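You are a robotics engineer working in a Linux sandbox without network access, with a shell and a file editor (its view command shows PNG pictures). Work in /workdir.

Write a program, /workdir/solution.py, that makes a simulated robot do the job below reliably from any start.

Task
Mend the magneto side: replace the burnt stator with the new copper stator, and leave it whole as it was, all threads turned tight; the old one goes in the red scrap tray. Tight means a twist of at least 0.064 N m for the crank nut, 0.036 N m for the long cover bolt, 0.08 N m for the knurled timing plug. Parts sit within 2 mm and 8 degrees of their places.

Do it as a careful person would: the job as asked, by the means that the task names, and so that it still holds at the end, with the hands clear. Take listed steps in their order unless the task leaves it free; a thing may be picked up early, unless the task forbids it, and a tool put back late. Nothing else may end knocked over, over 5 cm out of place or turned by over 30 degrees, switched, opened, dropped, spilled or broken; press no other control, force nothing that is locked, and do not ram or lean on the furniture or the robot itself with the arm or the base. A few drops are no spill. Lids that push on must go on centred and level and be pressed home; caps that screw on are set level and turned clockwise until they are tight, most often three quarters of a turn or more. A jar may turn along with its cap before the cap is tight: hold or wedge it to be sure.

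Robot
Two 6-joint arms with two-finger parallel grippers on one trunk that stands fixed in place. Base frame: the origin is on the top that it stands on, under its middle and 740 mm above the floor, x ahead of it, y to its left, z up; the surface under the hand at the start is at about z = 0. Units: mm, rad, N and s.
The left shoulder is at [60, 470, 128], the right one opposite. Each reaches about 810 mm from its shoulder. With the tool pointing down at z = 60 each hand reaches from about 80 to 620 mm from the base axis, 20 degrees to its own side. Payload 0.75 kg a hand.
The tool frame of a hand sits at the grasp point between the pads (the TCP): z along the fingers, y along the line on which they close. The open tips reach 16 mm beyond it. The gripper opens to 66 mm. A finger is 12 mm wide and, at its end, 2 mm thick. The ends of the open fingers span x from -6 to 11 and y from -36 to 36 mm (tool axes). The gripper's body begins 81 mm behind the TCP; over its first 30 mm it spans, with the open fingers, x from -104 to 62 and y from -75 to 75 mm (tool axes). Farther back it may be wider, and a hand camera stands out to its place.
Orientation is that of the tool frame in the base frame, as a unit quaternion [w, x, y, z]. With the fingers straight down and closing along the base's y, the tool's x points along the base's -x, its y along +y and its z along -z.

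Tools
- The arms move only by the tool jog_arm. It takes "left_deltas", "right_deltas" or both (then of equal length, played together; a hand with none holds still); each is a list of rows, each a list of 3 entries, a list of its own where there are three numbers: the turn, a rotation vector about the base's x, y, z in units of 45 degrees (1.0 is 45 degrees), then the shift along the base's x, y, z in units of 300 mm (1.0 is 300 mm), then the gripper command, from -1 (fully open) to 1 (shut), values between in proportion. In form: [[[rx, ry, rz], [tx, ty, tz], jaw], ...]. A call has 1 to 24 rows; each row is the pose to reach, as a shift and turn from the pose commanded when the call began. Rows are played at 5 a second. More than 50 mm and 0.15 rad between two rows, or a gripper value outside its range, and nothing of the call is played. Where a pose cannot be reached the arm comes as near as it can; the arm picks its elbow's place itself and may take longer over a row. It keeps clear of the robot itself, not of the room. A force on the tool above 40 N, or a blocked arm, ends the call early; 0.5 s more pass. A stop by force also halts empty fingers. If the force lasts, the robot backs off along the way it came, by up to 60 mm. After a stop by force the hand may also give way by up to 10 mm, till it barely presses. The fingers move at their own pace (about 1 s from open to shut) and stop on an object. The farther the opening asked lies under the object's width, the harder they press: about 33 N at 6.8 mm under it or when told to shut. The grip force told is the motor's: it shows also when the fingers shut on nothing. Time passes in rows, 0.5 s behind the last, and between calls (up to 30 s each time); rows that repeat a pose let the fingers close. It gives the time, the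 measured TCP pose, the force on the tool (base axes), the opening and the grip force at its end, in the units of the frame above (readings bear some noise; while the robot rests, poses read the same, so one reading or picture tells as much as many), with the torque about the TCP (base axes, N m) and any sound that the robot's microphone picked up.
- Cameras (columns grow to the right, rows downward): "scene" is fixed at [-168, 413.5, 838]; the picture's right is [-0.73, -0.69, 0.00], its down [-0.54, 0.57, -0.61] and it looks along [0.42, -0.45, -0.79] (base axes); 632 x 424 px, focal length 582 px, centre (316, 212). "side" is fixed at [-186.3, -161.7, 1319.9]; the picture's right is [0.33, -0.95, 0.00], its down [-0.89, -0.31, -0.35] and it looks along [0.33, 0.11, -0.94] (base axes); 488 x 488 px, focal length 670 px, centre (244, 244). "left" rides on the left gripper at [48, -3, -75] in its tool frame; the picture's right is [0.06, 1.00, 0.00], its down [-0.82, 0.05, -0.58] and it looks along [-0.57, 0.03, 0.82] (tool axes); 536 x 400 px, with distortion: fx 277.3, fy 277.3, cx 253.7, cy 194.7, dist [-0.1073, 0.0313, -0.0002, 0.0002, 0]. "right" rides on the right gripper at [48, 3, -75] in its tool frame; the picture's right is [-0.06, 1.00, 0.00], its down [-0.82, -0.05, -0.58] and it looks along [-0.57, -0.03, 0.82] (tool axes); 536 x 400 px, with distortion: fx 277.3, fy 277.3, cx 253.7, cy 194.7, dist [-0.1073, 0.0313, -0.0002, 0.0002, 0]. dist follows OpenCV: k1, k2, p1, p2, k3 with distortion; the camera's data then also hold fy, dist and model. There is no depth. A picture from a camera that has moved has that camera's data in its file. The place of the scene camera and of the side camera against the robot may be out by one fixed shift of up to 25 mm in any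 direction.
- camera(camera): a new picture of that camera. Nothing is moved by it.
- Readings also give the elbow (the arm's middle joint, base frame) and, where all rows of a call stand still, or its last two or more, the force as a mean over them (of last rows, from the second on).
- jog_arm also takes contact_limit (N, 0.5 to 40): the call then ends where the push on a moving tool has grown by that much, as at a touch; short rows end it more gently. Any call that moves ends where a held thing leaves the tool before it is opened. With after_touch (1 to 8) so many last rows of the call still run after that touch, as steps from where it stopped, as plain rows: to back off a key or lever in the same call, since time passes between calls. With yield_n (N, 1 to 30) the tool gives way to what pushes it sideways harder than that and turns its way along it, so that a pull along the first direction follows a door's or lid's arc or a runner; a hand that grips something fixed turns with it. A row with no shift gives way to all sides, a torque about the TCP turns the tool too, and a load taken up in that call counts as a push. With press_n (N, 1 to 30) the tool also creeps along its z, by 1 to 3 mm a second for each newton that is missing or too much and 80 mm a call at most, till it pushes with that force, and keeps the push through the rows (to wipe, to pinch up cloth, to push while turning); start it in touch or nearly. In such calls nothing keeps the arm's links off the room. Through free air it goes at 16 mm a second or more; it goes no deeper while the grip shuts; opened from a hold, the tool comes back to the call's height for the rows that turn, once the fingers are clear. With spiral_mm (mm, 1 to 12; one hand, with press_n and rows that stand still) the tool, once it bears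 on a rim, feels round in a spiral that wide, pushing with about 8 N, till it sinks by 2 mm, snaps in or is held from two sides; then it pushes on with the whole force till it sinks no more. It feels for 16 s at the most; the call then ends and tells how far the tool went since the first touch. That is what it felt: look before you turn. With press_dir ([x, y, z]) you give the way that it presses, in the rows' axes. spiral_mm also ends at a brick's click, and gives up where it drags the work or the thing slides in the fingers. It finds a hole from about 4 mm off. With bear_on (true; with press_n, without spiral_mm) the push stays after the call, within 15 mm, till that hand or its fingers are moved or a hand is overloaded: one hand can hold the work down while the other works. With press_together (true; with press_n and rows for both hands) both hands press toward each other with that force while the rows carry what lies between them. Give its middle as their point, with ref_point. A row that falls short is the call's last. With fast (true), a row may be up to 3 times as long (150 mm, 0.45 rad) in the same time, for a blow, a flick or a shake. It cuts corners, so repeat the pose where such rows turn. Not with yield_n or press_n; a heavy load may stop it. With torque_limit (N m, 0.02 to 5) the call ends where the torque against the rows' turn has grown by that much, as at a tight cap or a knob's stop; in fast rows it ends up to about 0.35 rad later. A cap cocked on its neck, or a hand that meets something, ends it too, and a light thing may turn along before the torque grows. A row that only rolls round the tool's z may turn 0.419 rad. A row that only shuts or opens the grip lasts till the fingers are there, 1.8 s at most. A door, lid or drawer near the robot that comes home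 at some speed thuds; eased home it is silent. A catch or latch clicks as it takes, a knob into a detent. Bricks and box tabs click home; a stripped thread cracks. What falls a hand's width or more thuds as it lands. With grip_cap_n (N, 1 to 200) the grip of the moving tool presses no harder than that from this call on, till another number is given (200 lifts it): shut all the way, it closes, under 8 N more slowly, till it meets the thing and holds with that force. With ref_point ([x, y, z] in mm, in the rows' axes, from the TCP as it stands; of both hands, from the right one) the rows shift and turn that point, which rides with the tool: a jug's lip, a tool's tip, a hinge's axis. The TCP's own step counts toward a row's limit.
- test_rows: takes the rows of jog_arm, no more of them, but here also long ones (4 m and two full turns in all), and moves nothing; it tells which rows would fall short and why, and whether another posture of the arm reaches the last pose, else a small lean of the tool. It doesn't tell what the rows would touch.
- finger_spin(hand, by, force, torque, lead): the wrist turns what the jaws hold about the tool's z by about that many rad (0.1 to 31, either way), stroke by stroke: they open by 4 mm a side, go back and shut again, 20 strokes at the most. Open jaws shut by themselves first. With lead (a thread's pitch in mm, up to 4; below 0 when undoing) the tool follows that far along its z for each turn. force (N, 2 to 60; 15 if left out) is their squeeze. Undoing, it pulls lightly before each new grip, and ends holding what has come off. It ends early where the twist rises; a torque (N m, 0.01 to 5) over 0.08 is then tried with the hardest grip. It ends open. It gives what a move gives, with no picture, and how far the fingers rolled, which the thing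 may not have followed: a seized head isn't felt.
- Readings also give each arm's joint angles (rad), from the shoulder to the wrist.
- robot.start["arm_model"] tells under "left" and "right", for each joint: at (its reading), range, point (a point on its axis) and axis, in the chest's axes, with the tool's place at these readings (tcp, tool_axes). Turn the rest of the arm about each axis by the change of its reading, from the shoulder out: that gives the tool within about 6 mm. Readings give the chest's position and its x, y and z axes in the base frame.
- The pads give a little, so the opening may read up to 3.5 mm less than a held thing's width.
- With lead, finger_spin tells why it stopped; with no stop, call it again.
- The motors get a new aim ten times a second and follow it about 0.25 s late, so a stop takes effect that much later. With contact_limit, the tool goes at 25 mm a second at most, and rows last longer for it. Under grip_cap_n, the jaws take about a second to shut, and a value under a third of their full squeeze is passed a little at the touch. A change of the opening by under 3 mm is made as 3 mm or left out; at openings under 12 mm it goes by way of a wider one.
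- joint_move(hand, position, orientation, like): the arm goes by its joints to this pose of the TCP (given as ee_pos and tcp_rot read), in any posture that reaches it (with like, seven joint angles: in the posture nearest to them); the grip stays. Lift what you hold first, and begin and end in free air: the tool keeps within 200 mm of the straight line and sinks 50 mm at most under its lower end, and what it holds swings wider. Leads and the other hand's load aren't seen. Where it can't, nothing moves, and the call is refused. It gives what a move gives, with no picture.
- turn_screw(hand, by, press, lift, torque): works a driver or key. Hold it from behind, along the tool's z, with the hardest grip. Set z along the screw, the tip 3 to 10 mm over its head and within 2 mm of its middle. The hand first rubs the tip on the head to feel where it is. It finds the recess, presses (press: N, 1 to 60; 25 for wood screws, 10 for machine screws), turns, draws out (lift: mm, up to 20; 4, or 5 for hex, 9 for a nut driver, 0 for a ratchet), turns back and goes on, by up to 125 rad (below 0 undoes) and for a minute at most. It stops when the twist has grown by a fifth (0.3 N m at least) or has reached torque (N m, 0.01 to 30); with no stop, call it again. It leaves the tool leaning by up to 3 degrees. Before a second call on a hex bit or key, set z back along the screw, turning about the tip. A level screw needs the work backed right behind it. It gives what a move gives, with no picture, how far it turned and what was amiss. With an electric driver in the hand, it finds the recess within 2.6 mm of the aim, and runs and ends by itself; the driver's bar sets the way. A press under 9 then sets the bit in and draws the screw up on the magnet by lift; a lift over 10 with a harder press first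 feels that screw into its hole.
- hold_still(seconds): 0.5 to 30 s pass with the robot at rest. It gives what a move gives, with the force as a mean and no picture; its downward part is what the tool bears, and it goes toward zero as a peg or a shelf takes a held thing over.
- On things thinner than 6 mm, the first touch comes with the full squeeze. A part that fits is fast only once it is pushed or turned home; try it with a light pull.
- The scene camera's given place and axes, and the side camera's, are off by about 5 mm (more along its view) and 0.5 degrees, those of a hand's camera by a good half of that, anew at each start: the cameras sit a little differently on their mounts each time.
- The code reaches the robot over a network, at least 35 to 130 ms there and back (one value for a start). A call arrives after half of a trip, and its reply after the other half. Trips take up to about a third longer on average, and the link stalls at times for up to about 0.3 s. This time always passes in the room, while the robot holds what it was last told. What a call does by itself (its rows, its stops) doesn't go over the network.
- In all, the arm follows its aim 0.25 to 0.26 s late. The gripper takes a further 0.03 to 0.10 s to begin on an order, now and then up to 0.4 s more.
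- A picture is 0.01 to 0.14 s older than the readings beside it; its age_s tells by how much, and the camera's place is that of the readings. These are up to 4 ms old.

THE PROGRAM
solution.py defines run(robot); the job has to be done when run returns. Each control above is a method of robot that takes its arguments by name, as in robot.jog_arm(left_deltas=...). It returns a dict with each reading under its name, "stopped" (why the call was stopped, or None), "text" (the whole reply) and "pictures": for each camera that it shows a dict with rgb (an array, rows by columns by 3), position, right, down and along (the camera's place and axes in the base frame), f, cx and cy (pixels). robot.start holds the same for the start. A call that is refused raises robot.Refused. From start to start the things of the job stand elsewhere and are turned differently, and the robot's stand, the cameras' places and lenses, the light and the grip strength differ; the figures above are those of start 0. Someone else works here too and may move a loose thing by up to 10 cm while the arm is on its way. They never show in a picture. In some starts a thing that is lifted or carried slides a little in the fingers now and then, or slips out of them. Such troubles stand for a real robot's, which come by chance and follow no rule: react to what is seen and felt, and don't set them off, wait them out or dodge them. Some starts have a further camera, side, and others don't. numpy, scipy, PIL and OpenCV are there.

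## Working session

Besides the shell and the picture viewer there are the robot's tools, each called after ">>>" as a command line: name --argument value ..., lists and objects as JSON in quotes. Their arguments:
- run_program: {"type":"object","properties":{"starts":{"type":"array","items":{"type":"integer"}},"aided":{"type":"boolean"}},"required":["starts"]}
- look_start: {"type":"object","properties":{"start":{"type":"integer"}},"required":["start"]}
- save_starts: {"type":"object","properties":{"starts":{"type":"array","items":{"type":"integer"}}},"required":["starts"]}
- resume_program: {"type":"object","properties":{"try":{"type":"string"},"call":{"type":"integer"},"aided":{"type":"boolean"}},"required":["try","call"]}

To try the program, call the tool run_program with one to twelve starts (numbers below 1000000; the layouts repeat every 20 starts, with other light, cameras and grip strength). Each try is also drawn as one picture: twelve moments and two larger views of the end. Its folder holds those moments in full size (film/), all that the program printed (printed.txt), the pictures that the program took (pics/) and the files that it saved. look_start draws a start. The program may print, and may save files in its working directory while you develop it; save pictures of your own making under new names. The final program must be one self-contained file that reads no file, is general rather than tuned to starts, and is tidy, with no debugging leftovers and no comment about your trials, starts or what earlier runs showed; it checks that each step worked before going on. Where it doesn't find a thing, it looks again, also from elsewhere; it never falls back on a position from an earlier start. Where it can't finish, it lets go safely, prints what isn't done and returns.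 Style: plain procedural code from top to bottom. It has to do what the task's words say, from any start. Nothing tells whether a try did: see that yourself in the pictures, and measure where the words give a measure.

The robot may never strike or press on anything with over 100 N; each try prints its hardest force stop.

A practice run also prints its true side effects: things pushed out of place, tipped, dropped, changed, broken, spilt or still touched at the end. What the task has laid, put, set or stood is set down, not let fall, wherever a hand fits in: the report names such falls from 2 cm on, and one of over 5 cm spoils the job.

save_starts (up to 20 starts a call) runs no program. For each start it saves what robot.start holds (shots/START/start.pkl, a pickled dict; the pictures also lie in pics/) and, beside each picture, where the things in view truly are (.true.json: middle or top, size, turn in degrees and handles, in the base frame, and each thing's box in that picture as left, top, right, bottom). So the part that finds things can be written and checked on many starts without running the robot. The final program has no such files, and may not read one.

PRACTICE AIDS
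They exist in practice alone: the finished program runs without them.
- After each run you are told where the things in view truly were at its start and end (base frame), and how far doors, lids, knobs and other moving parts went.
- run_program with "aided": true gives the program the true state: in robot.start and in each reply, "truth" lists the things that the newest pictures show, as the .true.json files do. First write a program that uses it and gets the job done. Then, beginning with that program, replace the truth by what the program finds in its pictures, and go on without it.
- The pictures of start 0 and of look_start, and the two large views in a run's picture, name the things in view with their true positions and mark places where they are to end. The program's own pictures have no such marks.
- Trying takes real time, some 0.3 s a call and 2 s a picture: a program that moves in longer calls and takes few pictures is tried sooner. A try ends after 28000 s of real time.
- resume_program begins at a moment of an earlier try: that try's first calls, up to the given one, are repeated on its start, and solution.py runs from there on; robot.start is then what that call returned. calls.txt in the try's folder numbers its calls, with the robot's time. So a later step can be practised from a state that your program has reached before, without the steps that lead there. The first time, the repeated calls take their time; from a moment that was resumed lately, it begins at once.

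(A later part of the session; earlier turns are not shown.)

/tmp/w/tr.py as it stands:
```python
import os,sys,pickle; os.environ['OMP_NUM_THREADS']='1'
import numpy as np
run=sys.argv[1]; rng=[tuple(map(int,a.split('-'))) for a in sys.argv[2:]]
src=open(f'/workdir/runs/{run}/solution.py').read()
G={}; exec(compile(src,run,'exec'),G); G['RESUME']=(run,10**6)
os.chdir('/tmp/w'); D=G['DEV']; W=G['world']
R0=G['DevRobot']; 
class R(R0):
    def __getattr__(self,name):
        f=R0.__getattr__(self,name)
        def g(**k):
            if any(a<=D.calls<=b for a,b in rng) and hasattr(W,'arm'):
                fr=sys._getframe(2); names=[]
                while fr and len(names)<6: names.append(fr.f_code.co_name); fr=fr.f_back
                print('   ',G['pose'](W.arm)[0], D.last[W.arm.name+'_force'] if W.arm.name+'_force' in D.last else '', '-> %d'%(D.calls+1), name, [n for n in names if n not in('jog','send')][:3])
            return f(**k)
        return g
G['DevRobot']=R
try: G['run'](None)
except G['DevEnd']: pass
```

>>> run_program --starts '[500,501,502,503,504,505,506,507,508,509,510,410]' --aided true

```text
start 500: the program ran to its end; ended at 1482 s after 864 calls; force stops 0; side effects: none; picture: runs/057_start500/film.png
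truly, at the start (base frame, mm): small sprocket middle [270.0, -72.0, 69.0], turned -90.0 degrees; domed magneto cover middle [244.0, 69.0, 94.0], turned -90.0 degrees; neutral switch middle [200.0, -65.0, 64.0], turned -90.0 degrees; copper stator middle [178.0, -263.0, 8.0], turned -18.0 degrees; sprocket collar middle [270.0, -72.0, 81.0], turned -90.0 degrees; long cover bolt middle [316.0, 23.0, 88.0], turned -90.0 degrees; long cover bolt middle [242.0, 140.0, 88.0], turned -90.0 degrees; long cover bolt middle [177.0, 18.0, 88.0], turned -90.0 degrees; knurled timing plug middle [245.0, 60.0, 130.0], turned -90.0 degrees; mag scrap top [314.0, 249.0, 4.0], turned -108.0 degrees; leaflet middle [530.0, -85.0, 133.0], turned -80.0 degrees; red scrap tray middle [314.0, 249.0, 11.0], turned -108.0 degrees
truly, at the end (base frame, mm): small sprocket middle [270.0, -72.0, 69.0], turned -90.0 degrees; domed magneto cover middle [244.0, 69.0, 94.0], turned -90.0 degrees; neutral switch middle [200.0, -65.0, 64.0], turned -90.0 degrees; copper stator middle [245.0, 60.0, 66.0], turned -90.0 degrees; sprocket collar middle [270.0, -72.0, 81.0], turned -90.0 degrees; long cover bolt middle [316.0, 23.0, 88.0], turned 25.0 degrees; long cover bolt middle [242.0, 140.0, 88.0], turned 92.0 degrees; long cover bolt middle [177.0, 18.0, 88.0], turned 76.0 degrees; knurled timing plug middle [244.0, 61.0, 130.0], turned -90.0 degrees; burnt stator middle [312.0, 242.0, 12.0], turned -91.0 degrees; mag scrap top [314.0, 249.0, 4.0], turned -108.0 degrees; red scrap tray middle [314.0, 249.0, 11.0], turned -108.0 degrees
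The stator is replaced and the engine is whole again.

start 501: the program ran to its end; ended at 1493 s after 868 calls; force stops 0; side effects: none; picture: runs/057_start501/film.png
truly, at the start (base frame, mm): small sprocket middle [270.0, -72.0, 69.0], turned -90.0 degrees; domed magneto cover middle [244.0, 69.0, 94.0], turned -90.0 degrees; neutral switch middle [200.0, -65.0, 64.0], turned -90.0 degrees; copper stator middle [101.0, -218.0, 8.0], turned -178.0 degrees; sprocket collar middle [270.0, -72.0, 81.0], turned -90.0 degrees; long cover bolt middle [316.0, 23.0, 88.0], turned -90.0 degrees; long cover bolt middle [242.0, 140.0, 88.0], turned -90.0 degrees; long cover bolt middle [177.0, 18.0, 88.0], turned -90.0 degrees; knurled timing plug middle [245.0, 60.0, 130.0], turned -90.0 degrees; mag scrap top [315.0, 306.0, 4.0], turned -82.0 degrees; leaflet middle [475.0, -77.0, 133.0], turned -83.0 degrees; red scrap tray middle [315.0, 306.0, 11.0], turned -82.0 degrees
truly, at the end (base frame, mm): small sprocket middle [270.0, -72.0, 69.0], turned -90.0 degrees; domed magneto cover middle [244.0, 69.0, 94.0], turned -90.0 degrees; neutral switch middle [200.0, -65.0, 64.0], turned -90.0 degrees; copper stator middle [245.0, 60.0, 66.0], turned -91.0 degrees; sprocket collar middle [270.0, -72.0, 81.0], turned -90.0 degrees; long cover bolt middle [316.0, 23.0, 88.0], turned 86.0 degrees; long cover bolt middle [242.0, 140.0, 88.0], turned 91.0 degrees; long cover bolt middle [177.0, 18.0, 88.0], turned 74.0 degrees; knurled timing plug middle [244.0, 61.0, 130.0], turned -90.0 degrees; burnt stator middle [321.0, 304.0, 12.0], turned -88.0 degrees; mag scrap top [315.0, 306.0, 4.0], turned -82.0 degrees; red scrap tray middle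 [315.0, 306.0, 11.0], turned -82.0 degrees
The stator is replaced and the engine is whole again.

start 502: the program ran to its end; ended at 1598 s after 972 calls; force stops 0; side effects: none; picture: runs/057_start502/film.png
truly, at the start (base frame, mm): small sprocket middle [220.0, -122.0, 69.0], turned -90.0 degrees; domed magneto cover middle [194.0, 19.0, 94.0], turned -90.0 degrees; neutral switch middle [150.0, -115.0, 64.0], turned -90.0 degrees; copper stator middle [107.0, -226.0, 8.0], turned 70.0 degrees; sprocket collar middle [220.0, -122.0, 81.0], turned -90.0 degrees; long cover bolt middle [266.0, -27.0, 88.0], turned -90.0 degrees; long cover bolt middle [192.0, 90.0, 88.0], turned -90.0 degrees; long cover bolt middle [127.0, -32.0, 88.0], turned -90.0 degrees; knurled timing plug middle [195.0, 10.0, 130.0], turned -90.0 degrees; mag scrap top [226.0, 229.0, 4.0], turned -86.0 degrees; leaflet middle [446.0, -118.0, 133.0], turned -87.0 degrees; red scrap tray middle [226.0, 229.0, 11.0], turned -86.0 degrees
truly, at the end (base frame, mm): small sprocket middle [220.0, -122.0, 69.0], turned -90.0 degrees; domed magneto cover middle [194.0, 18.0, 94.0], turned -90.0 degrees; neutral switch middle [150.0, -115.0, 64.0], turned -90.0 degrees; copper stator middle [195.0, 10.0, 66.0], turned -90.0 degrees; sprocket collar middle [220.0, -122.0, 81.0], turned -90.0 degrees; long cover bolt middle [266.0, -27.0, 88.0], turned 34.0 degrees; long cover bolt middle [192.0, 90.0, 88.0], turned -8.0 degrees; long cover bolt middle [127.0, -32.0, 88.0], turned -84.0 degrees; knurled timing plug middle [195.0, 9.0, 130.0], turned -90.0 degrees; burnt stator middle [228.0, 225.0, 12.0], turned -90.0 degrees; mag scrap top [226.0, 229.0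, 4.0], turned -86.0 degrees; red scrap tray middle [226.0, 229.0, 11.0], turned -86.0 degrees
The stator is replaced and the engine is whole again.

start 503: the program ran to its end; ended at 1651 s after 963 calls; force stops 0; side effects: none; picture: runs/057_start503/film.png
truly, at the start (base frame, mm): small sprocket middle [270.0, -172.0, 69.0], turned -90.0 degrees; domed magneto cover middle [244.0, -31.0, 94.0], turned -90.0 degrees; neutral switch middle [200.0, -165.0, 64.0], turned -90.0 degrees; copper stator middle [112.0, -219.0, 8.0], turned -3.0 degrees; sprocket collar middle [270.0, -172.0, 81.0], turned -90.0 degrees; long cover bolt middle [316.0, -77.0, 88.0], turned -90.0 degrees; long cover bolt middle [242.0, 40.0, 88.0], turned -90.0 degrees; long cover bolt middle [177.0, -82.0, 88.0], turned -90.0 degrees; knurled timing plug middle [245.0, -40.0, 130.0], turned -90.0 degrees; mag scrap top [278.0, 171.0, 4.0], turned -60.0 degrees; red scrap tray middle [278.0, 171.0, 11.0], turned -60.0 degrees; leaflet middle [545.0, -41.0, 133.0], turned -84.0 degrees
truly, at the end (base frame, mm): small sprocket middle [270.0, -172.0, 69.0], turned -90.0 degrees; domed magneto cover middle [244.0, -32.0, 94.0], turned -90.0 degrees; neutral switch middle [200.0, -165.0, 64.0], turned -90.0 degrees; copper stator middle [245.0, -40.0, 66.0], turned -90.0 degrees; sprocket collar middle [270.0, -172.0, 81.0], turned -90.0 degrees; long cover bolt middle [316.0, -77.0, 88.0], turned 83.0 degrees; long cover bolt middle [242.0, 40.0, 88.0], turned 78.0 degrees; long cover bolt middle [177.0, -82.0, 88.0], turned 139.0 degrees; knurled timing plug middle [245.0, -40.0, 130.0], turned -90.0 degrees; burnt stator middle [281.0, 172.0,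 12.0], turned -89.0 degrees; mag scrap top [278.0, 171.0, 4.0], turned -60.0 degrees; red scrap tray middle [278.0, 171.0, 11.0], turned -60.0 degrees
The stator is replaced and the engine is whole again.

start 504: the program ran to its end; ended at 652 s after 392 calls; force stops 0; side effects: none; picture: runs/057_start504/film.png
truly, at the start (base frame, mm): small sprocket middle [220.0, -72.0, 69.0], turned -90.0 degrees; domed magneto cover middle [194.0, 69.0, 94.0], turned -90.0 degrees; neutral switch middle [150.0, -65.0, 64.0], turned -90.0 degrees; copper stator middle [178.0, -201.0, 8.0], turned 177.0 degrees; sprocket collar middle [220.0, -72.0, 81.0], turned -90.0 degrees; long cover bolt middle [266.0, 22.0, 88.0], turned -90.0 degrees; long cover bolt middle [192.0, 140.0, 88.0], turned -90.0 degrees; long cover bolt middle [127.0, 18.0, 88.0], turned -90.0 degrees; knurled timing plug middle [195.0, 60.0, 130.0], turned -90.0 degrees; mag scrap top [188.0, 295.0, 4.0], turned -95.0 degrees; leaflet middle [489.0, 122.0, 133.0], turned -86.0 degrees; red scrap tray middle [188.0, 295.0, 11.0], turned -95.0 degrees
truly, at the end (base frame, mm): small flywheel middle [195.0, 60.0, 75.0], turned -90.0 degrees; thick washer middle [195.0, 60.0, 96.0], turned -90.0 degrees; small sprocket middle [220.0, -72.0, 69.0], turned -90.0 degrees; hollow dowel middle [259.0, 110.0, 60.0], turned -89.0 degrees; hollow dowel middle [125.0, 100.0, 60.0], turned -90.0 degrees; domed magneto cover middle [309.0, 473.0, 34.0], turned -90.0 degrees; neutral switch middle [150.0, -65.0, 64.0], turned -90.0 degrees; copper stator middle [178.0, -201.0, 8.0], turned 177.0 degrees; pick-up coil middle [253.0, 60.0, 64.0], turned -90.0 degrees; sprocket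 collar middle [220.0, -72.0, 81.0], turned -90.0 degrees; crank nut middle [-50.0, 135.0, 6.0], turned -30.0 degrees; long cover bolt middle [380.0, 426.0, 37.0], turned 110.0 degrees; long cover bolt middle [306.0, 544.0, 37.0], turned 84.0 degrees; long cover bolt middle [241.0, 422.0, 37.0], turned 124.0 degrees; knurled timing plug middle [310.0, 464.0, 70.0], turned -90.0 degrees; mag scrap top [188.0, 295.0, 4.0], turned -95.0 degrees
Stopped because the crank nut meets something where it is to be set down. Not done: take off the crank nut; take off the washer; take off the flywheel; put the burnt stator in the scrap tray; fit the copper stator; refit the flywheel; refit the washer; refit and tighten the crank nut; refit the cover; tighten the cover bolts; tighten the timing plug

start 505: the program ran to its end; ended at 1462 s after 866 calls; force stops 0; side effects: none; picture: runs/057_start505/film.png
truly, at the start (base frame, mm): small sprocket middle [270.0, -72.0, 69.0], turned -90.0 degrees; domed magneto cover middle [244.0, 69.0, 94.0], turned -90.0 degrees; neutral switch middle [200.0, -65.0, 64.0], turned -90.0 degrees; copper stator middle [102.0, -146.0, 8.0], turned 169.0 degrees; sprocket collar middle [270.0, -72.0, 81.0], turned -90.0 degrees; long cover bolt middle [316.0, 22.0, 88.0], turned -90.0 degrees; long cover bolt middle [242.0, 140.0, 88.0], turned -90.0 degrees; long cover bolt middle [177.0, 18.0, 88.0], turned -90.0 degrees; knurled timing plug middle [245.0, 60.0, 130.0], turned -90.0 degrees; mag scrap top [214.0, 325.0, 4.0], turned -75.0 degrees; red scrap tray middle [214.0, 325.0, 11.0], turned -75.0 degrees; leaflet middle [459.0, 62.0, 133.0], turned -93.0 degrees
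truly, at the end (base frame, mm): small sprocket middle [270.0, -72.0, 69.0], turned -90.0 degrees; domed magneto cover middle [244.0, 69.0, 94.0], turned -90.0 degrees; neutral switch middle [200.0, -65.0, 64.0], turned -90.0 degrees; copper stator middle [245.0, 60.0, 66.0], turned -90.0 degrees; sprocket collar middle [270.0, -72.0, 81.0], turned -90.0 degrees; long cover bolt middle [316.0, 22.0, 88.0], turned 95.0 degrees; long cover bolt middle [242.0, 140.0, 88.0], turned 76.0 degrees; long cover bolt middle [177.0, 18.0, 88.0], turned 92.0 degrees; knurled timing plug middle [245.0, 61.0, 130.0], turned -90.0 degrees; burnt stator middle [217.0, 326.0, 12.0], turned -89.0 degrees; mag scrap top [214.0, 325.0, 4.0], turned -75.0 degrees; red scrap tray middle [214.0, 325.0, 11.0], turned -75.0 degrees
The stator is replaced and the engine is whole again.

start 506: the program ran to its end; ended at 1670 s after 1031 calls; force stops 0; side effects: none; picture: runs/057_start506/film.png
truly, at the start (base frame, mm): small sprocket middle [270.0, -172.0, 69.0], turned -90.0 degrees; domed magneto cover middle [244.0, -31.0, 94.0], turned -90.0 degrees; neutral switch middle [200.0, -165.0, 64.0], turned -90.0 degrees; copper stator middle [34.0, -192.0, 8.0], turned -62.0 degrees; sprocket collar middle [270.0, -172.0, 81.0], turned -90.0 degrees; long cover bolt middle [316.0, -78.0, 88.0], turned -90.0 degrees; long cover bolt middle [242.0, 40.0, 88.0], turned -90.0 degrees; long cover bolt middle [177.0, -82.0, 88.0], turned -90.0 degrees; knurled timing plug middle [245.0, -40.0, 130.0], turned -90.0 degrees; mag scrap top [177.0, 214.0, 4.0], turned -87.0 degrees; leaflet middle [492.0, -195.0, 133.0], turned -93.0 degrees; red scrap tray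 middle [177.0, 214.0, 11.0], turned -87.0 degrees
truly, at the end (base frame, mm): small sprocket middle [270.0, -172.0, 69.0], turned -90.0 degrees; domed magneto cover middle [244.0, -32.0, 94.0], turned -90.0 degrees; neutral switch middle [200.0, -165.0, 64.0], turned -90.0 degrees; copper stator middle [245.0, -40.0, 66.0], turned -90.0 degrees; sprocket collar middle [270.0, -172.0, 81.0], turned -90.0 degrees; long cover bolt middle [316.0, -78.0, 88.0], turned 82.0 degrees; long cover bolt middle [242.0, 40.0, 88.0], turned 79.0 degrees; long cover bolt middle [177.0, -82.0, 88.0], turned 106.0 degrees; knurled timing plug middle [245.0, -41.0, 130.0], turned -90.0 degrees; burnt stator middle [181.0, 213.0, 12.0], turned -90.0 degrees; mag scrap top [177.0, 214.0, 4.0], turned -87.0 degrees; leaflet middle [492.0, -195.0, 133.0], turned -93.0 degrees; red scrap tray middle [177.0, 214.0, 11.0], turned -87.0 degrees
Trying again, because the cover does not go into its place as it is held.
The stator is replaced and the engine is whole again.

start 507: the program ran to its end; ended at 1740 s after 1054 calls; force stops 1, the hardest at 40 N; side effects: none; picture: runs/057_start507/film.png
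truly, at the start (base frame, mm): small sprocket middle [220.0, -172.0, 69.0], turned -90.0 degrees; domed magneto cover middle [194.0, -31.0, 94.0], turned -90.0 degrees; neutral switch middle [150.0, -165.0, 64.0], turned -90.0 degrees; copper stator middle [25.0, -202.0, 8.0], turned -13.0 degrees; sprocket collar middle [220.0, -172.0, 81.0], turned -90.0 degrees; long cover bolt middle [266.0, -78.0, 88.0], turned -90.0 degrees; long cover bolt middle [192.0, 40.0, 88.0], turned -90.0 degrees; long cover bolt middle [127.0, -82.0, 88.0], turned -90.0 degrees; knurled timing plug middle [195.0, -40.0, 130.0], turned -90.0 degrees; mag scrap top [225.0, 133.0, 4.0], turned -171.0 degrees; leaflet middle [494.0, -103.0, 133.0], turned -91.0 degrees; red scrap tray middle [225.0, 133.0, 11.0], turned -171.0 degrees
truly, at the end (base frame, mm): small sprocket middle [220.0, -172.0, 69.0], turned -90.0 degrees; domed magneto cover middle [194.0, -31.0, 94.0], turned -90.0 degrees; neutral switch middle [150.0, -165.0, 64.0], turned -90.0 degrees; copper stator middle [195.0, -40.0, 66.0], turned -90.0 degrees; sprocket collar middle [220.0, -172.0, 81.0], turned -90.0 degrees; long cover bolt middle [266.0, -78.0, 88.0], turned 102.0 degrees; long cover bolt middle [192.0, 40.0, 88.0], turned 77.0 degrees; long cover bolt middle [127.0, -82.0, 88.0], turned 150.0 degrees; knurled timing plug middle [195.0, -40.0, 130.0], turned -90.0 degrees; burnt stator middle [225.0, 133.0, 12.0], turned -91.0 degrees; mag scrap top [225.0, 133.0, 4.0], turned -171.0 degrees
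The stator is replaced and the engine is whole again.

start 508: the program ran to its end; ended at 1561 s after 898 calls; force stops 0; side effects: none; picture: runs/057_start508/film.png
truly, at the start (base frame, mm): small sprocket middle [270.0, -72.0, 69.0], turned -90.0 degrees; domed magneto cover middle [244.0, 69.0, 94.0], turned -90.0 degrees; neutral switch middle [200.0, -65.0, 64.0], turned -90.0 degrees; copper stator middle [159.0, -247.0, 8.0], turned 62.0 degrees; sprocket collar middle [270.0, -72.0, 81.0], turned -90.0 degrees; long cover bolt middle [316.0, 23.0, 88.0], turned -90.0 degrees; long cover bolt middle [242.0, 140.0, 88.0], turned -90.0 degrees; long cover bolt middle [177.0, 18.0, 88.0], turned -90.0 degrees; knurled timing plug middle [245.0, 60.0, 130.0], turned -90.0 degrees; mag scrap top [311.0, 272.0, 4.0], turned -89.0 degrees; red scrap tray middle [311.0, 272.0, 11.0], turned -89.0 degrees; leaflet middle [498.0, 0.0, 133.0], turned -90.0 degrees
truly, at the end (base frame, mm): small sprocket middle [270.0, -72.0, 69.0], turned -90.0 degrees; domed magneto cover middle [244.0, 69.0, 94.0], turned -90.0 degrees; neutral switch middle [200.0, -65.0, 64.0], turned -90.0 degrees; copper stator middle [245.0, 60.0, 66.0], turned -90.0 degrees; sprocket collar middle [270.0, -72.0, 81.0], turned -90.0 degrees; long cover bolt middle [316.0, 23.0, 88.0], turned 27.0 degrees; long cover bolt middle [242.0, 140.0, 88.0], turned 56.0 degrees; long cover bolt middle [177.0, 18.0, 88.0], turned 110.0 degrees; knurled timing plug middle [245.0, 61.0, 130.0], turned -90.0 degrees; burnt stator middle [312.0, 270.0, 12.0], turned -91.0 degrees; mag scrap top [311.0, 272.0, 4.0], turned -89.0 degrees; red scrap tray middle [311.0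, 272.0, 11.0], turned -89.0 degrees
The stator is replaced and the engine is whole again.

start 509: the program ran to its end; ended at 1627 s after 982 calls; force stops 0; side effects: none; picture: runs/057_start509/film.png
truly, at the start (base frame, mm): small sprocket middle [220.0, -72.0, 69.0], turned -90.0 degrees; domed magneto cover middle [194.0, 69.0, 94.0], turned -90.0 degrees; neutral switch middle [150.0, -65.0, 64.0], turned -90.0 degrees; copper stator middle [34.0, -246.0, 8.0], turned -89.0 degrees; sprocket collar middle [220.0, -72.0, 81.0], turned -90.0 degrees; long cover bolt middle [266.0, 22.0, 88.0], turned -90.0 degrees; long cover bolt middle [192.0, 140.0, 88.0], turned -90.0 degrees; long cover bolt middle [127.0, 18.0, 88.0], turned -90.0 degrees; knurled timing plug middle [195.0, 60.0, 130.0], turned -90.0 degrees; mag scrap top [151.0, 307.0, 4.0], turned -79.0 degrees; leaflet middle [463.0, 25.0, 133.0], turned -83.0 degrees; red scrap tray middle [151.0, 307.0, 11.0], turned -79.0 degrees
truly, at the end (base frame, mm): small sprocket middle [220.0, -72.0, 69.0], turned -90.0 degrees; domed magneto cover middle [194.0, 68.0, 94.0], turned -90.0 degrees; neutral switch middle [150.0, -65.0, 64.0], turned -90.0 degrees; copper stator middle [195.0, 60.0, 66.0], turned -90.0 degrees; sprocket collar middle [220.0, -72.0, 81.0], turned -90.0 degrees; long cover bolt middle [266.0, 22.0, 88.0], turned 117.0 degrees; long cover bolt middle [192.0, 140.0, 88.0], turned 64.0 degrees; long cover bolt middle [127.0, 18.0, 88.0], turned 52.0 degrees; knurled timing plug middle [195.0, 60.0, 130.0], turned -90.0 degrees; burnt stator middle [152.0, 305.0, 12.0], turned -90.0 degrees; mag scrap top [151.0, 307.0, 4.0], turned -79.0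 degrees; red scrap tray middle [151.0, 307.0, 11.0], turned -79.0 degrees
Trying again, because the burnt stator left the fingers.
The stator is replaced and the engine is whole again.

start 510: the program ran to its end; ended at 1735 s after 1007 calls; force stops 0; side effects: none; picture: runs/057_start510/film.png
truly, at the start (base frame, mm): small sprocket middle [270.0, -172.0, 69.0], turned -90.0 degrees; domed magneto cover middle [244.0, -31.0, 94.0], turned -90.0 degrees; neutral switch middle [200.0, -165.0, 64.0], turned -90.0 degrees; copper stator middle [198.0, -254.0, 9.0], turned 174.0 degrees; sprocket collar middle [270.0, -172.0, 81.0], turned -90.0 degrees; long cover bolt middle [316.0, -78.0, 88.0], turned -90.0 degrees; long cover bolt middle [242.0, 40.0, 88.0], turned -90.0 degrees; long cover bolt middle [177.0, -82.0, 88.0], turned -90.0 degrees; knurled timing plug middle [245.0, -40.0, 130.0], turned -90.0 degrees; mag scrap top [165.0, 220.0, 4.0], turned -85.0 degrees; leaflet middle [501.0, -140.0, 133.0], turned -102.0 degrees; red scrap tray middle [165.0, 220.0, 11.0], turned -85.0 degrees
truly, at the end (base frame, mm): small sprocket middle [270.0, -172.0, 69.0], turned -90.0 degrees; domed magneto cover middle [245.0, -31.0, 94.0], turned -90.0 degrees; neutral switch middle [200.0, -165.0, 64.0], turned -90.0 degrees; copper stator middle [245.0, -40.0, 66.0], turned -90.0 degrees; sprocket collar middle [270.0, -172.0, 81.0], turned -90.0 degrees; long cover bolt middle [316.0, -78.0, 88.0], turned 66.0 degrees; long cover bolt middle [242.0, 40.0, 88.0], turned 48.0 degrees; long cover bolt middle [177.0, -82.0, 88.0], turned 137.0 degrees; knurled timing plug middle [245.0, -40.0, 130.0], turned -90.0 degrees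; burnt stator middle [161.0, 218.0, 12.0], turned -90.0 degrees; mag scrap top [165.0, 220.0, 4.0], turned -85.0 degrees; red scrap tray middle [165.0, 220.0, 11.0], turned -85.0 degrees
The stator is replaced and the engine is whole again.

start 410: the program ran to its end; ended at 1585 s after 912 calls; force stops 0; side effects: none; picture: runs/057_start410/film.png
truly, at the start (base frame, mm): small sprocket middle [270.0, -172.0, 69.0], turned -90.0 degrees; domed magneto cover middle [244.0, -31.0, 94.0], turned -90.0 degrees; neutral switch middle [200.0, -165.0, 64.0], turned -90.0 degrees; copper stator middle [198.0, -254.0, 9.0], turned 174.0 degrees; sprocket collar middle [270.0, -172.0, 81.0], turned -90.0 degrees; long cover bolt middle [316.0, -77.0, 88.0], turned -90.0 degrees; long cover bolt middle [242.0, 40.0, 88.0], turned -90.0 degrees; long cover bolt middle [177.0, -82.0, 88.0], turned -90.0 degrees; knurled timing plug middle [245.0, -40.0, 130.0], turned -90.0 degrees; mag scrap top [165.0, 220.0, 4.0], turned -85.0 degrees; leaflet middle [501.0, -140.0, 133.0], turned -102.0 degrees; red scrap tray middle [165.0, 220.0, 11.0], turned -85.0 degrees
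truly, at the end (base frame, mm): small sprocket middle [270.0, -172.0, 69.0], turned -90.0 degrees; domed magneto cover middle [245.0, -31.0, 94.0], turned -90.0 degrees; neutral switch middle [200.0, -165.0, 64.0], turned -90.0 degrees; copper stator middle [245.0, -40.0, 66.0], turned -90.0 degrees; sprocket collar middle [270.0, -172.0, 81.0], turned -90.0 degrees; long cover bolt middle [316.0, -77.0, 88.0], turned 85.0 degrees; long cover bolt middle [242.0, 40.0, 88.0], turned 85.0 degrees; long cover bolt middle [177.0, -82.0, 88.0], turned 52.0 degrees; knurled timing plug middle [245.0, -40.0, 130.0], turned -90.0 degrees; burnt stator middle [160.0, 218.0, 12.0], turned -90.0 degrees; mag scrap top [165.0, 220.0, 4.0], turned -85.0 degrees; red scrap tray middle [165.0, 220.0, 11.0], turned -85.0 degrees
The stator is replaced and the engine is whole again.
```

```bash
cd /workdir; grep "spots" runs/057_start504/log.txt; tail -22 runs/057_start504/log.txt | cut -c1-200; grep "LOST\|STOP\|MISS\|STUCK\|REFUSED\|out of reach" runs/057*/log.txt | cut -c1-200
```

```text
[50 64] spots left -16.03 washer [-175.  110.] crank nut [-245.   75.] flywheel [290. 395.] cover [110. 405.]
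[344 593] left hand out of reach, approached as far as the arm can: row 1 (row 1: the arm would meet the robot's body; short by 19.0 mm and 0.07 rad)
[345 593] down crank nut 117.3 T[-207, 75, 123] y68 t1
[346 595] STUCK the crank nut meets something where it is to be set down Traceback (most recent call last):
  File "solution.py", line 1938, in run
    step()
    ~~~~^^
  File "solution.py", line 1773, in take_off_nut
    put_aside(nut)
    ~~~~~~~~~^^^^^
  File "solution.py", line 1559, in put_aside
    handle(world.arm, part, (np.eye(3), part.spot), lambda: set_down(world.arm, part.spot))
    ~~~~~~^^^^^^^^^^^^^^^^^^^^^^^^^^^^^^^^^^^^^^^^^^^^^^^^^^^^^^^^^^^^^^^^^^^^^^^^^^^^^^^^^
  File "solution.py", line 1540, in handle
    return deliver()
  File "solution.py", line 1559, in <lambda>
    handle(world.arm, part, (np.eye(3), part.spot), lambda: set_down(world.arm, part.spot))
                                                            ~~~~~~~~^^^^^^^^^^^^^^^^^^^^^^
  File "solution.py", line 1476, in set_down
    raise Stuck(f'the {part.name} meets something where it is to be set down')
<run_path>.Stuck: the crank nut meets something where it is to be set down

[347 596] left hand out of reach, approached as far as the arm can: row 1 (row 1: the arm would meet the robot's body; short by 14.0 mm and 0.035 rad)
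runs/057_start500/log.txt:[841 1454] MISS timing plug 41.2 [  0.81  -1.71 143.73] [  0.84  -1.82 145.  ]
runs/057_start504/log.txt:[342 591] left hand out of reach, approached as far as the arm can: row 3 (row 3: the arm would meet the robot's body; short by 11.0 mm and 0.035 rad)
runs/057_start504/log.txt:[344 593] left hand out of reach, approached as far as the arm can: row 1 (row 1: the arm would meet the robot's body; short by 19.0 mm and 0.07 rad)
runs/057_start504/log.txt:[346 595] STUCK the crank nut meets something where it is to be set down Traceback (most recent call last):
runs/057_start504/log.txt:[347 596] left hand out of reach, approached as far as the arm can: row 1 (row 1: the arm would meet the robot's body; short by 14.0 mm and 0.035 rad)
runs/057_start506/log.txt:[709 1132] LOST the cover does not go into its place as it is held [ 172.76 -476.23  116.82] T[167, -467, 34] y0 t0
runs/057_start507/log.txt:[567 932] STOP stopped in row 1 (right hand): the force on the tool passed its limit at 40 N (the readings are from after the
runs/057_start507/log.txt:[856 1418] MISS cover bolt 0.0 [-65.94 -36.83 143.92] [-68.99 -44.03 138.94]
runs/057_start509/log.txt:[445 769] LOST the burnt stator left the fingers [  0.12  -4.6  109.84] T[0, 0, 67] y1 t0
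runs/057_start510/log.txt:[820 1394] MISS cover bolt 12.5 [-69.88 -44.29 139.57] [-69.15 -43.91 141.5 ]
```

View /workdir/runs/057_start504/film.png

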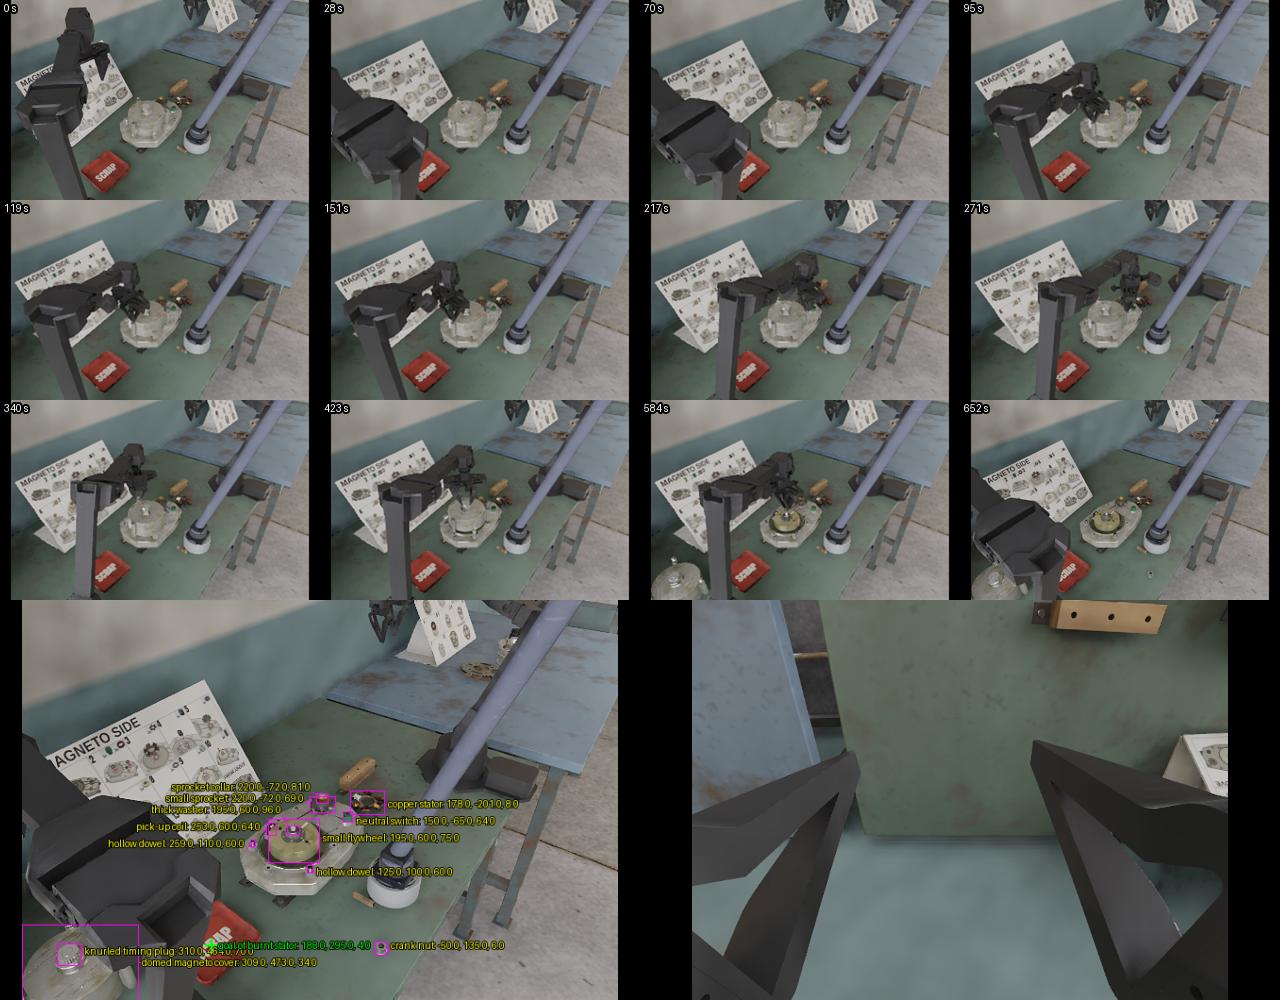

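```bash
cd /workdir; grep -l "out of reach" runs/0[3-5]*/log.txt | tr '\n' ' '; echo; grep "out of reach" runs/0[4-5]*/log.txt | cut -c1-170 | head -20; echo; awk -F'[][ ]' '$2>=545 && $2<=590' runs/057_start507/log.txt | cut -c1-180; echo; awk -F'[][ ]' '$2>=840 && $2<=875' runs/057_start507/log.txt | cut -c1-180; python /tmp/w/tr.py 057_start507 846-858 | cut -c1-200
```

```text
runs/042_start200/log.txt runs/042_start202/log.txt runs/042_start203/log.txt runs/042_start207/log.txt runs/042_start210/log.txt runs/043_start207/log.txt runs/044_start205/log.txt runs/057_start504/log.txt 
runs/042_start200/log.txt:[520 896] left hand out of reach, approached as far as the arm can: row 18 (row 18: the arm would meet the robot's body; short by 6.0 mm and 0.1
runs/042_start200/log.txt:[522 898] left hand out of reach, approached as far as the arm can: row 1 (row 1: the arm would meet the robot's body; short by 31.0 mm and 0.05
runs/042_start200/log.txt:[526 900] left hand out of reach, approached as far as the arm can: row 1 (row 1: the arm would meet the robot's body; short by 33.0 mm and 0.03
runs/042_start200/log.txt:[528 902] left hand out of reach, approached as far as the arm can: row 1 (row 1: the arm would meet the robot's body; short by 35.0 mm and 0.05
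runs/042_start200/log.txt:[535 910] left hand out of reach, approached as far as the arm can: row 2 (row 2: the arm would meet the robot's body; short by 4.0 mm and 0.017
runs/042_start200/log.txt:[537 911] left hand out of reach, approached as far as the arm can: row 1 (row 1: the arm would meet the robot's body; short by 32.0 mm and 0.05
runs/042_start200/log.txt:[541 914] left hand out of reach, approached as far as the arm can: row 1 (row 1: the arm would meet the robot's body; short by 33.0 mm and 0.05
runs/042_start200/log.txt:[543 916] left hand out of reach, approached as far as the arm can: row 1 (row 1: the arm would meet the robot's body; short by 34.0 mm and 0.07
runs/042_start200/log.txt:[550 925] left hand out of reach, approached as far as the arm can: row 11 (row 11: the arm would meet the robot's body; short by 5.0 mm and 0.1
runs/042_start200/log.txt:[552 926] left hand out of reach, approached as far as the arm can: row 1 (row 1: the arm would meet the robot's body; short by 27.0 mm and 0.08
runs/042_start200/log.txt:[556 928] left hand out of reach, approached as far as the arm can: row 1 (row 1: the arm would meet the robot's body; short by 29.0 mm and 0.07
runs/042_start200/log.txt:[558 929] left hand out of reach, approached as far as the arm can: row 1 (row 1: the arm would meet the robot's body; short by 27.0 mm and 0.08
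runs/042_start200/log.txt:[566 941] left hand out of reach, approached as far as the arm can: row 2 (row 2: the arm would meet the robot's body; short by 10.0 mm and 0.0 
runs/042_start200/log.txt:[569 943] left hand out of reach, approached as far as the arm can: row 1 (row 1: the arm would meet the robot's body; short by 21.0 mm and 0.0 
runs/042_start200/log.txt:[578 956] left hand out of reach, approached as far as the arm can: row 1 (row 1: the arm would meet the robot's body; short by 14.0 mm and 0.0 
runs/042_start200/log.txt:[582 958] left hand out of reach, approached as far as the arm can: row 2 (row 2: the arm would meet the robot's body; short by 17.0 mm and 0.0 
runs/042_start200/log.txt:[584 960] left hand out of reach, approached as far as the arm can: row 1 (row 1: the arm would meet the robot's body; short by 29.0 mm and 0.01
runs/042_start200/log.txt:[592 971] left hand out of reach, approached as far as the arm can: row 10 (row 10: the arm would meet the robot's body; short by 2.0 mm and 0.0
runs/042_start200/log.txt:[594 972] left hand out of reach, approached as far as the arm can: row 1 (row 1: the arm would meet the robot's body; short by 15.0 mm and 0.10
runs/042_start200/log.txt:[598 975] left hand out of reach, approached as far as the arm can: row 1 (row 1: the arm would meet the robot's body; short by 19.0 mm and 0.12

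[546 906]  lies flywheel [ 0.09  0.17 -0.12] [-0.77 -0.01 -0.42] 0.9 0.86 T[0, 1, 75] y-1 t0
[546 906] == refit the washer
[551 913]  guess washer [  12.41 -236.87   -1.76] -0.0 t 0 0.98 0.98 55 True
[551 913] found washer [  12.41 -236.87   -1.76] -0.0 t 0 T[14, -237, 2] y-9 t0
[551 913]  grip [-0. -0. -1.] 150 0.0
[555 918]  again [ 0.22  0.1  -0.19] -0.0 t 0 0.91 0.91
[561 925]  again [-0.31 -0.18  0.71] -0.0 t 0 0.71 0.71
[567 932] STOP stopped in row 1 (right hand): the force on the tool passed its limit at 40 N (the readings are from after the
[568 933] shut washer 23.0 [  12.88 -233.19   16.09] T[13, -236, 2] y-7 t0
[569 933]  hold washer [ 0.69 -0.04  0.09] [-0.  0.  0.] 0.76 0.61 T[13, -236, 2] y-7 t0
[577 946]  over washer [  1.49   3.51 128.9 ] T[-1, 0, 114] y-7 t1
[583 953]  rests washer -0.2 [  1.89   2.81 110.43] T[0, -1, 96] y-7 t0
[587 958]  pinch 22.0 [  2.15   3.41 111.24] T[0, 0, 96] y-7 t0
[589 960] == refit and tighten the crank nut

[856 1418] MISS cover bolt 0.0 [-65.94 -36.83 143.92] [-68.99 -44.03 138.94]
[861 1424] sight right 15 122 0.87 [0.21 0.   0.19] [-0.04 -0.03 -0.04]
    [-69.53 -40.69 141.5 ] [-0.8, -4.2, -1.8] -> 847 jog_arm ['settle', 'take_head', 'tighten']
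    [-69.09 -39.77 141.52] [-0.2, 2.6, 0.5] -> 848 jog_arm ['settle', 'take_head', 'tighten']
    [-68.37 -39.72 141.77] [-0.5, -3.1, -1.0] -> 849 jog_arm ['settle', 'take_head', 'tighten']
    [-68.68 -39.69 141.85] [0.1, 0.7, -0.3] -> 850 jog_arm ['settle', 'take_head', 'tighten']
    [-68.9  -40.13 141.65] [0.8, 1.1, 0.4] -> 851 jog_arm ['settle', 'take_head', 'tighten']
    [-69.35 -40.54 142.02] [0.4, -1.3, 0.0] -> 852 jog_arm ['settle', 'take_head', 'tighten']
    [-69.29 -41.23 141.51] [-0.4, 1.0, -0.7] -> 853 jog_arm ['settle', 'take_head', 'tighten']
    [-69.52 -42.4  139.8 ] [-1.2, -9.8, -2.8] -> 854 jog_arm ['settle', 'take_head', 'tighten']
    [-69.13 -40.36 142.35] [-0.4, -6.8, -1.1] -> 855 jog_arm ['settle', 'take_head', 'tighten']
    [-68.9  -37.22 142.32] [0.9, 3.9, 2.6] -> 856 jog_arm ['jaws', 'take_head', 'tighten']
    [-65.94 -36.83 143.92] [1.6, 0.1, 0.4] -> 857 jog_arm ['glide', 'rise', 'leave_head']
    [-66.94 -33.39 179.95] [0.8, 2.9, -2.9] -> 858 jog_arm ['roll', 'leave_head', 'take_head']
    [-65.34 -32.88 180.13] [0.3, 8.1, 1.8] -> 859 jog_arm ['jaws', 'come_over', 'take_head']
The stator is replaced and the engine is whole again.
```

```bash
cd /workdir; python /tmp/w/tr.py 057_start507 558-570 | cut -c1-200;  python /tmp/w/tr.py 057_start507 836-846 | cut -c1-200; grep -h "STOP" runs/04[7-9]*/log.txt runs/05*/log.txt | cut -c1-130
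```

```text
    [  13.45 -236.9    27.62] [1.1, -1.1, 1.1] -> 559 jog_arm ['settle', 'go', 'grip_loose']
    [  12.45 -236.14   28.09] [-2.6, -4.0, -1.9] -> 560 jog_arm ['settle', 'go', 'grip_loose']
    [  14.15 -234.7    28.14] [1.6, 0.4, 1.2] -> 561 camera ['shoot', 'grip_loose', 'pick_up']
    [  14.15 -234.7    28.14]  -> 562 jog_arm ['glide', 'go', 'grip_loose']
    [  12.98 -235.31   17.82] [-2.1, -4.1, 1.8] -> 563 jog_arm ['settle', 'go', 'grip_loose']
    [  13.36 -235.68   17.96] [0.3, -1.1, -0.5] -> 564 jog_arm ['settle', 'go', 'grip_loose']
    [  13.83 -234.88   17.99] [0.2, 0.7, 0.4] -> 565 jog_arm ['glide', 'lower', 'grip_loose']
    [  14.32 -234.69   16.  ] [-0.2, -1.0, 7.7] -> 566 jog_arm ['glide', 'lower', 'grip_loose']
    [  14.37 -234.64   15.82] [-5.4, -8.4, 28.5] -> 567 jog_arm ['jaws', 'shut_on', 'grip_loose']
    [  13.01 -233.38   16.07] [-1.5, -3.0, -2.3] -> 568 joint_move ['swing', 'jaws', 'shut_on']
    [  12.88 -233.19   16.09] [-0.2, 2.4, -0.8] -> 569 camera ['shoot', 'check_hold', 'pick_up']
    [  12.88 -233.19   16.09]  -> 570 jog_arm ['glide', 'draw_back', 'handle']
    [  13.55 -233.01   61.98] [0.0, -1.8, -5.8] -> 571 jog_arm ['glide', 'travel', 'thread_on']
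The stator is replaced and the engine is whole again.
    [-69.46 -41.59 141.21] [-1.1, -7.2, -2.1] -> 837 jog_arm ['settle', 'take_head', 'tighten']
    [-69.56 -41.92 141.3 ] [-1.5, -7.0, -2.7] -> 838 jog_arm ['settle', 'take_head', 'tighten']
    [-69.09 -41.96 141.24] [0.4, -2.0, 0.3] -> 839 jog_arm ['settle', 'take_head', 'tighten']
    [-69.47 -43.38 139.62] [-0.4, -3.2, -1.8] -> 840 jog_arm ['jaws', 'take_head', 'tighten']
    [-68.38 -43.74 139.9 ] [0.1, -6.4, -1.0] -> 841 jog_arm ['roll', 'tighten', 'tighten_bolts']
    [-67.24 -43.64 139.41] [-0.7, -7.3, 0.2] -> 842 jog_arm ['jaws', 'take_head', 'tighten']
    [-67.75 -42.47 140.62] [-0.2, -6.7, -2.7] -> 843 jog_arm ['roll', 'take_head', 'tighten']
    [-69.7  -40.77 140.64] [-0.2, -4.6, -2.4] -> 844 jog_arm ['settle', 'take_head', 'tighten']
    [-69.59 -40.38 141.14] [1.6, 0.9, -0.3] -> 845 jog_arm ['settle', 'take_head', 'tighten']
    [-69.52 -40.37 141.22] [0.4, -1.4, -2.6] -> 846 jog_arm ['settle', 'take_head', 'tighten']
    [-69.53 -40.69 141.5 ] [-0.8, -4.2, -1.8] -> 847 jog_arm ['settle', 'take_head', 'tighten']
The stator is replaced and the engine is whole again.
[530 882] STOP stopped in row 8 (left hand): the held thing left the tool; the commanded pose is now the measured one
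[595 933] STOP stopped in row 6 (left hand): the held thing left the tool; the commanded pose is now the measured one
[475 797] STOP stopped in row 4 (right hand): the held thing left the tool; the commanded pose is now the measured one
[711 1150] STOP stopped in row 3 (right hand): the force on the tool passed its limit at 40 N (the readings are from after the
[360 636] STOP stopped in row 4 (right hand): the held thing left the tool; the commanded pose is now the measured one
[613 1020] STOP stopped in row 4 (right hand): the held thing left the tool; the commanded pose is now the measured one
[658 1095] STOP stopped in row 4 (right hand): the held thing left the tool; the commanded pose is now the measured one
[360 636] STOP stopped in row 4 (right hand): the held thing left the tool; the commanded pose is now the measured one
[374 645] STOP stopped in row 6 (left hand): the held thing left the tool; the commanded pose is now the measured one
[421 720] STOP stopped in row 4 (left hand): the held thing left the tool; the commanded pose is now the measured one
[329 593] STOP stopped in row 7 (left hand): the held thing left the tool; the commanded pose is now the measured one
[454 820] STOP stopped in row 3 (right hand): the force on the tool passed its limit at 42 N (the readings are from after the
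[567 932] STOP stopped in row 1 (right hand): the force on the tool passed its limit at 40 N (the readings are from after the
```

```bash
cd /workdir; cat /tmp/w/plans.py; ls /tmp/maps | tr '\n' ' '; python /tmp/w/plans.py | cut -c1-170; grep -h " spots " runs/05[67]*/log.txt | cut -c1-150
```

```text
exec(open('/workdir/dev/off.py').read()); load_src(); DEV.out=open('/dev/null','w')
def setup(k):
    m=pickle.load(open('/tmp/maps/%02d.pkl'%k,'rb'))
    for n in ('room','headroom','stains','origin','axes'): setattr(world,n,m[n])
    world.arms=[Record(**a) for a in m['arms']]; world.parts=P=make_parts(); world.tray=P.burnt.spot=m['ways'][0]; P.copper.spot=P.copper.t=m['ways'][1]
    choose_spots([P.washer,P.nut,P.flywheel,P.cover],m['ways']); room=world.room; world.room=m['room_after']
    for p in (P.cover,P.flywheel,P.nut,P.burnt): p.t,p.placed,p.mounted=p.spot,True,False
    return P,room
if __name__=='__main__':
  ims=[]
  for k in range(20):
    P,room=setup(k)
    im=cv2.cvtColor(np.uint8(np.clip(room*2,0,160))+np.uint8(40*(world.headroom>105)),cv2.COLOR_GRAY2BGR); im=cv2.resize(im,None,fx=2,fy=2)
    px=lambda p:(int((p[1]/5+150)*2),int((p[0]/5+150)*2)); s=''
    for n,p in vars(P).items():
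        cv2.circle(im,px(p.spot),int(p.radius*0.4),(0,0,255) if n in('burnt','copper') else (0,255,0),1)
        if n in ("nut","washer","flywheel"):
            world.arm.held=p; way=[p.spot]+detour(world.arm,p.spot+140*UP,140*UP)+[CRANK]; world.arm.held=None
            for a,b in zip(way,way[1:]): cv2.line(im,px(a),px(b),(0,255,255),1)
            pts=np.vstack([np.linspace(a,b,30) for a,b in zip(way,way[1:])])
            s+=f" {n[:3]} d{span(p.spot):.0f} e{beyond_case(p.spot):.0f} c{span(p.spot-P.cover.spot):.0f} tray {span((pts-world.tray).T).min():.0f} |"
    cv2.circle(im,px(world.tray),28,(0,0,255),1); cv2.circle(im,px([0,0]),28,(255,255,0),1); cv2.circle(im,px(shoulder(world.arm)),5,(255,0,255),-1)
    im=np.ascontiguousarray(im[170:480,60:540]); cv2.putText(im,str(k),(3,14),0,0.5,(0,255,255),1); ims.append(im); print(k,world.arm.name[0],s)
  cv2.imwrite('/tmp/w/s.png',np.vstack([np.hstack(ims[i:i+4]) for i in range(0,20,4)]))
00.pkl 01.pkl 02.pkl 03.pkl 04.pkl 05.pkl 06.pkl 07.pkl 08.pkl 09.pkl 10.pkl 11.pkl 12.pkl 13.pkl 14.pkl 15.pkl 16.pkl 17.pkl 18.pkl 19.pkl 0 l  nut d290 e170 c519 tray 196 | was d219 e109 c496 tray 200 | fly d229 e130 c405 tray 166 |
1 l  nut d226 e108 c487 tray 247 | was d163 e63 c480 tray 256 | fly d221 e121 c375 tray 176 |
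2 l  nut d287 e166 c465 tray 182 | was d230 e127 c391 tray 180 | fly d319 e204 c183 tray 58 |
3 r  nut d257 e145 c474 tray 211 | was d179 e69 c431 tray 211 | fly d261 e82 c225 tray 211 |
4 l  nut d252 e144 c467 tray 200 | was d200 e92 c393 tray 180 | fly d487 e385 c181 tray 72 |
5 l  nut d226 e114 c419 tray 199 | was d169 e68 c440 tray 240 | fly d457 e355 c184 tray 52 |
6 r  nut d229 e61 c403 tray 264 | was d170 e62 c519 tray 264 | fly d261 e81 c290 tray 264 |
7 r  nut d263 e155 c579 tray 176 | was d240 e64 c324 tray 176 | fly d423 e217 c177 tray 176 |
8 l  nut d227 e113 c470 tray 212 | was d164 e63 c465 tray 220 | fly d217 e115 c359 tray 150 |
9 l  nut d224 e109 c573 tray 199 | was d187 e87 c495 tray 141 | fly d320 e217 c180 tray 78 |
10 r  nut d265 e125 c448 tray 273 | was d224 e112 c518 tray 273 | fly d461 e257 c177 tray 273 |
11 r  nut d251 e113 c460 tray 237 | was d240 e64 c291 tray 237 | fly d327 e146 c241 tray 237 |
12 r  nut d243 e69 c301 tray 209 | was d201 e91 c483 tray 209 | fly d388 e175 c231 tray 209 |
13 l  nut d261 e143 c509 tray 226 | was d220 e120 c431 tray 219 | fly d247 e141 c336 tray 141 |
14 l  nut d282 e170 c576 tray 153 | was d221 e109 c596 tray 186 | fly d353 e249 c181 tray 84 |
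15 l  nut d226 e109 c471 tray 246 | was d195 e95 c392 tray 200 | fly d389 e282 c184 tray 22 |
16 l  nut d294 e181 c212 tray 128 | was d223 e118 c264 tray 137 | fly d224 e104 c554 tray 164 |
17 r  nut d240 e64 c279 tray 206 | was d210 e98 c509 tray 206 | fly d304 e156 c466 tray 206 |
18 r  nut d242 e114 c481 tray 227 | was d245 e68 c295 tray 227 | fly d319 e144 c250 tray 227 |
19 l  nut d268 e165 c212 tray 160 | was d190 e88 c289 tray 152 | fly d223 e120 c477 tray 175 |
[50 66] spots right -12.45 flywheel [ -25. -260.] crank nut [-120. -195.] washer [-155.  -70.] cover [ 170. -475.]
[50 64] spots left -13.37 washer [-170.  145.] flywheel [245. 205.] cover [165. 370.] crank nut [-100.  180.]
[64 85] spots right -9.63 crank nut [-160.  -80.] flywheel [ 190. -320.] washer [ 115. -225.] cover [  85. -520.]
[50 66] spots left -22.35 washer [-155.  130.] crank nut [-225.  105.] flywheel [290. 395.] cover [110. 405.]
[50 65] spots left -11.51 crank nut [-195.  115.] washer [-120.  140.] flywheel [190. 335.] cover [ 60. 460.]
[50 63] spots left -14.14 crank nut [-175.  125.] washer [155. 285.] flywheel [270. 300.] cover [185. 460.]
[64 87] spots right -10.85 washer [-195. -100.] crank nut [-190. -180.] cover [ 190. -425.] flywheel [  50. -540.]
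[50 66] spots right -12.97 flywheel [-175. -170.] crank nut [ 185. -270.] cover [ 160. -480.] washer [ 110. -235.]
[50 69] spots right -9.94 washer [-190.  -95.] crank nut [ -60. -235.] flywheel [ 195. -335.] cover [ 100. -510.]
[64 86] spots left -11.97 washer [-195.   95.] crank nut [-220.  170.] flywheel [150. 310.] cover [280. 435.]
[64 87] spots left -7.88 washer [-195.  125.] crank nut [-115.  160.] flywheel [255. 285.] cover [140. 430.]
[64 84] spots right -11.33 crank nut [-170. -150.] flywheel [ 185. -265.] washer [  -5. -245.] cover [ 135. -500.]
[50 68] spots right -14.02 washer [-195. -100.] crank nut [-195. -180.] cover [ 190. -425.] flywheel [  50. -535.]
[50 66] spots left -7.31 crank nut [-195.  115.] flywheel [-105.  190.] washer [-160.   50.] cover [ 45. 375.]
[50 69] spots left -1.75 crank nut [-175.  140.] flywheel [-80. 205.] washer [-160.   60.] cover [255. 295.]
[50 66] spots left -11.74 washer [-160.  160.] crank nut [-235.  135.] flywheel [245. 205.] cover [165. 370.]
[50 66] spots right -9.64 crank nut [-160.  -80.] flywheel [ 195. -320.] washer [ 110. -220.] cover [  90. -520.]
[50 64] spots left -16.03 washer [-175.  110.] crank nut [-245.   75.] flywheel [290. 395.] cover [110. 405.]
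[50 69] spots left -21.23 crank nut [-190.  120.] washer [-115.  150.] flywheel [200. 335.] cover [ 85. 465.]
[50 63] spots right -12.91 flywheel [ -25. -260.] crank nut [-120. -195.] cover [ 170. -475.] washer [-155.  -70.]
[50 65] spots right -25.8 washer [  10. -240.] flywheel [ 185. -385.] crank nut [ -85. -210.] cover [ 110. -545.]
[50 69] spots left -10.09 crank nut [-175.  145.] flywheel [-85. 210.] washer [-165.   65.] cover [255. 275.]
[50 63] spots left -11.18 crank nut [-195.  105.] washer [155. 280.] flywheel [270. 295.] cover [195. 460.]
[50 71] spots right -16.18 crank nut [-200. -100.] cover [ 190. -430.] flywheel [-195. -210.] washer [-150.  -50.]
```

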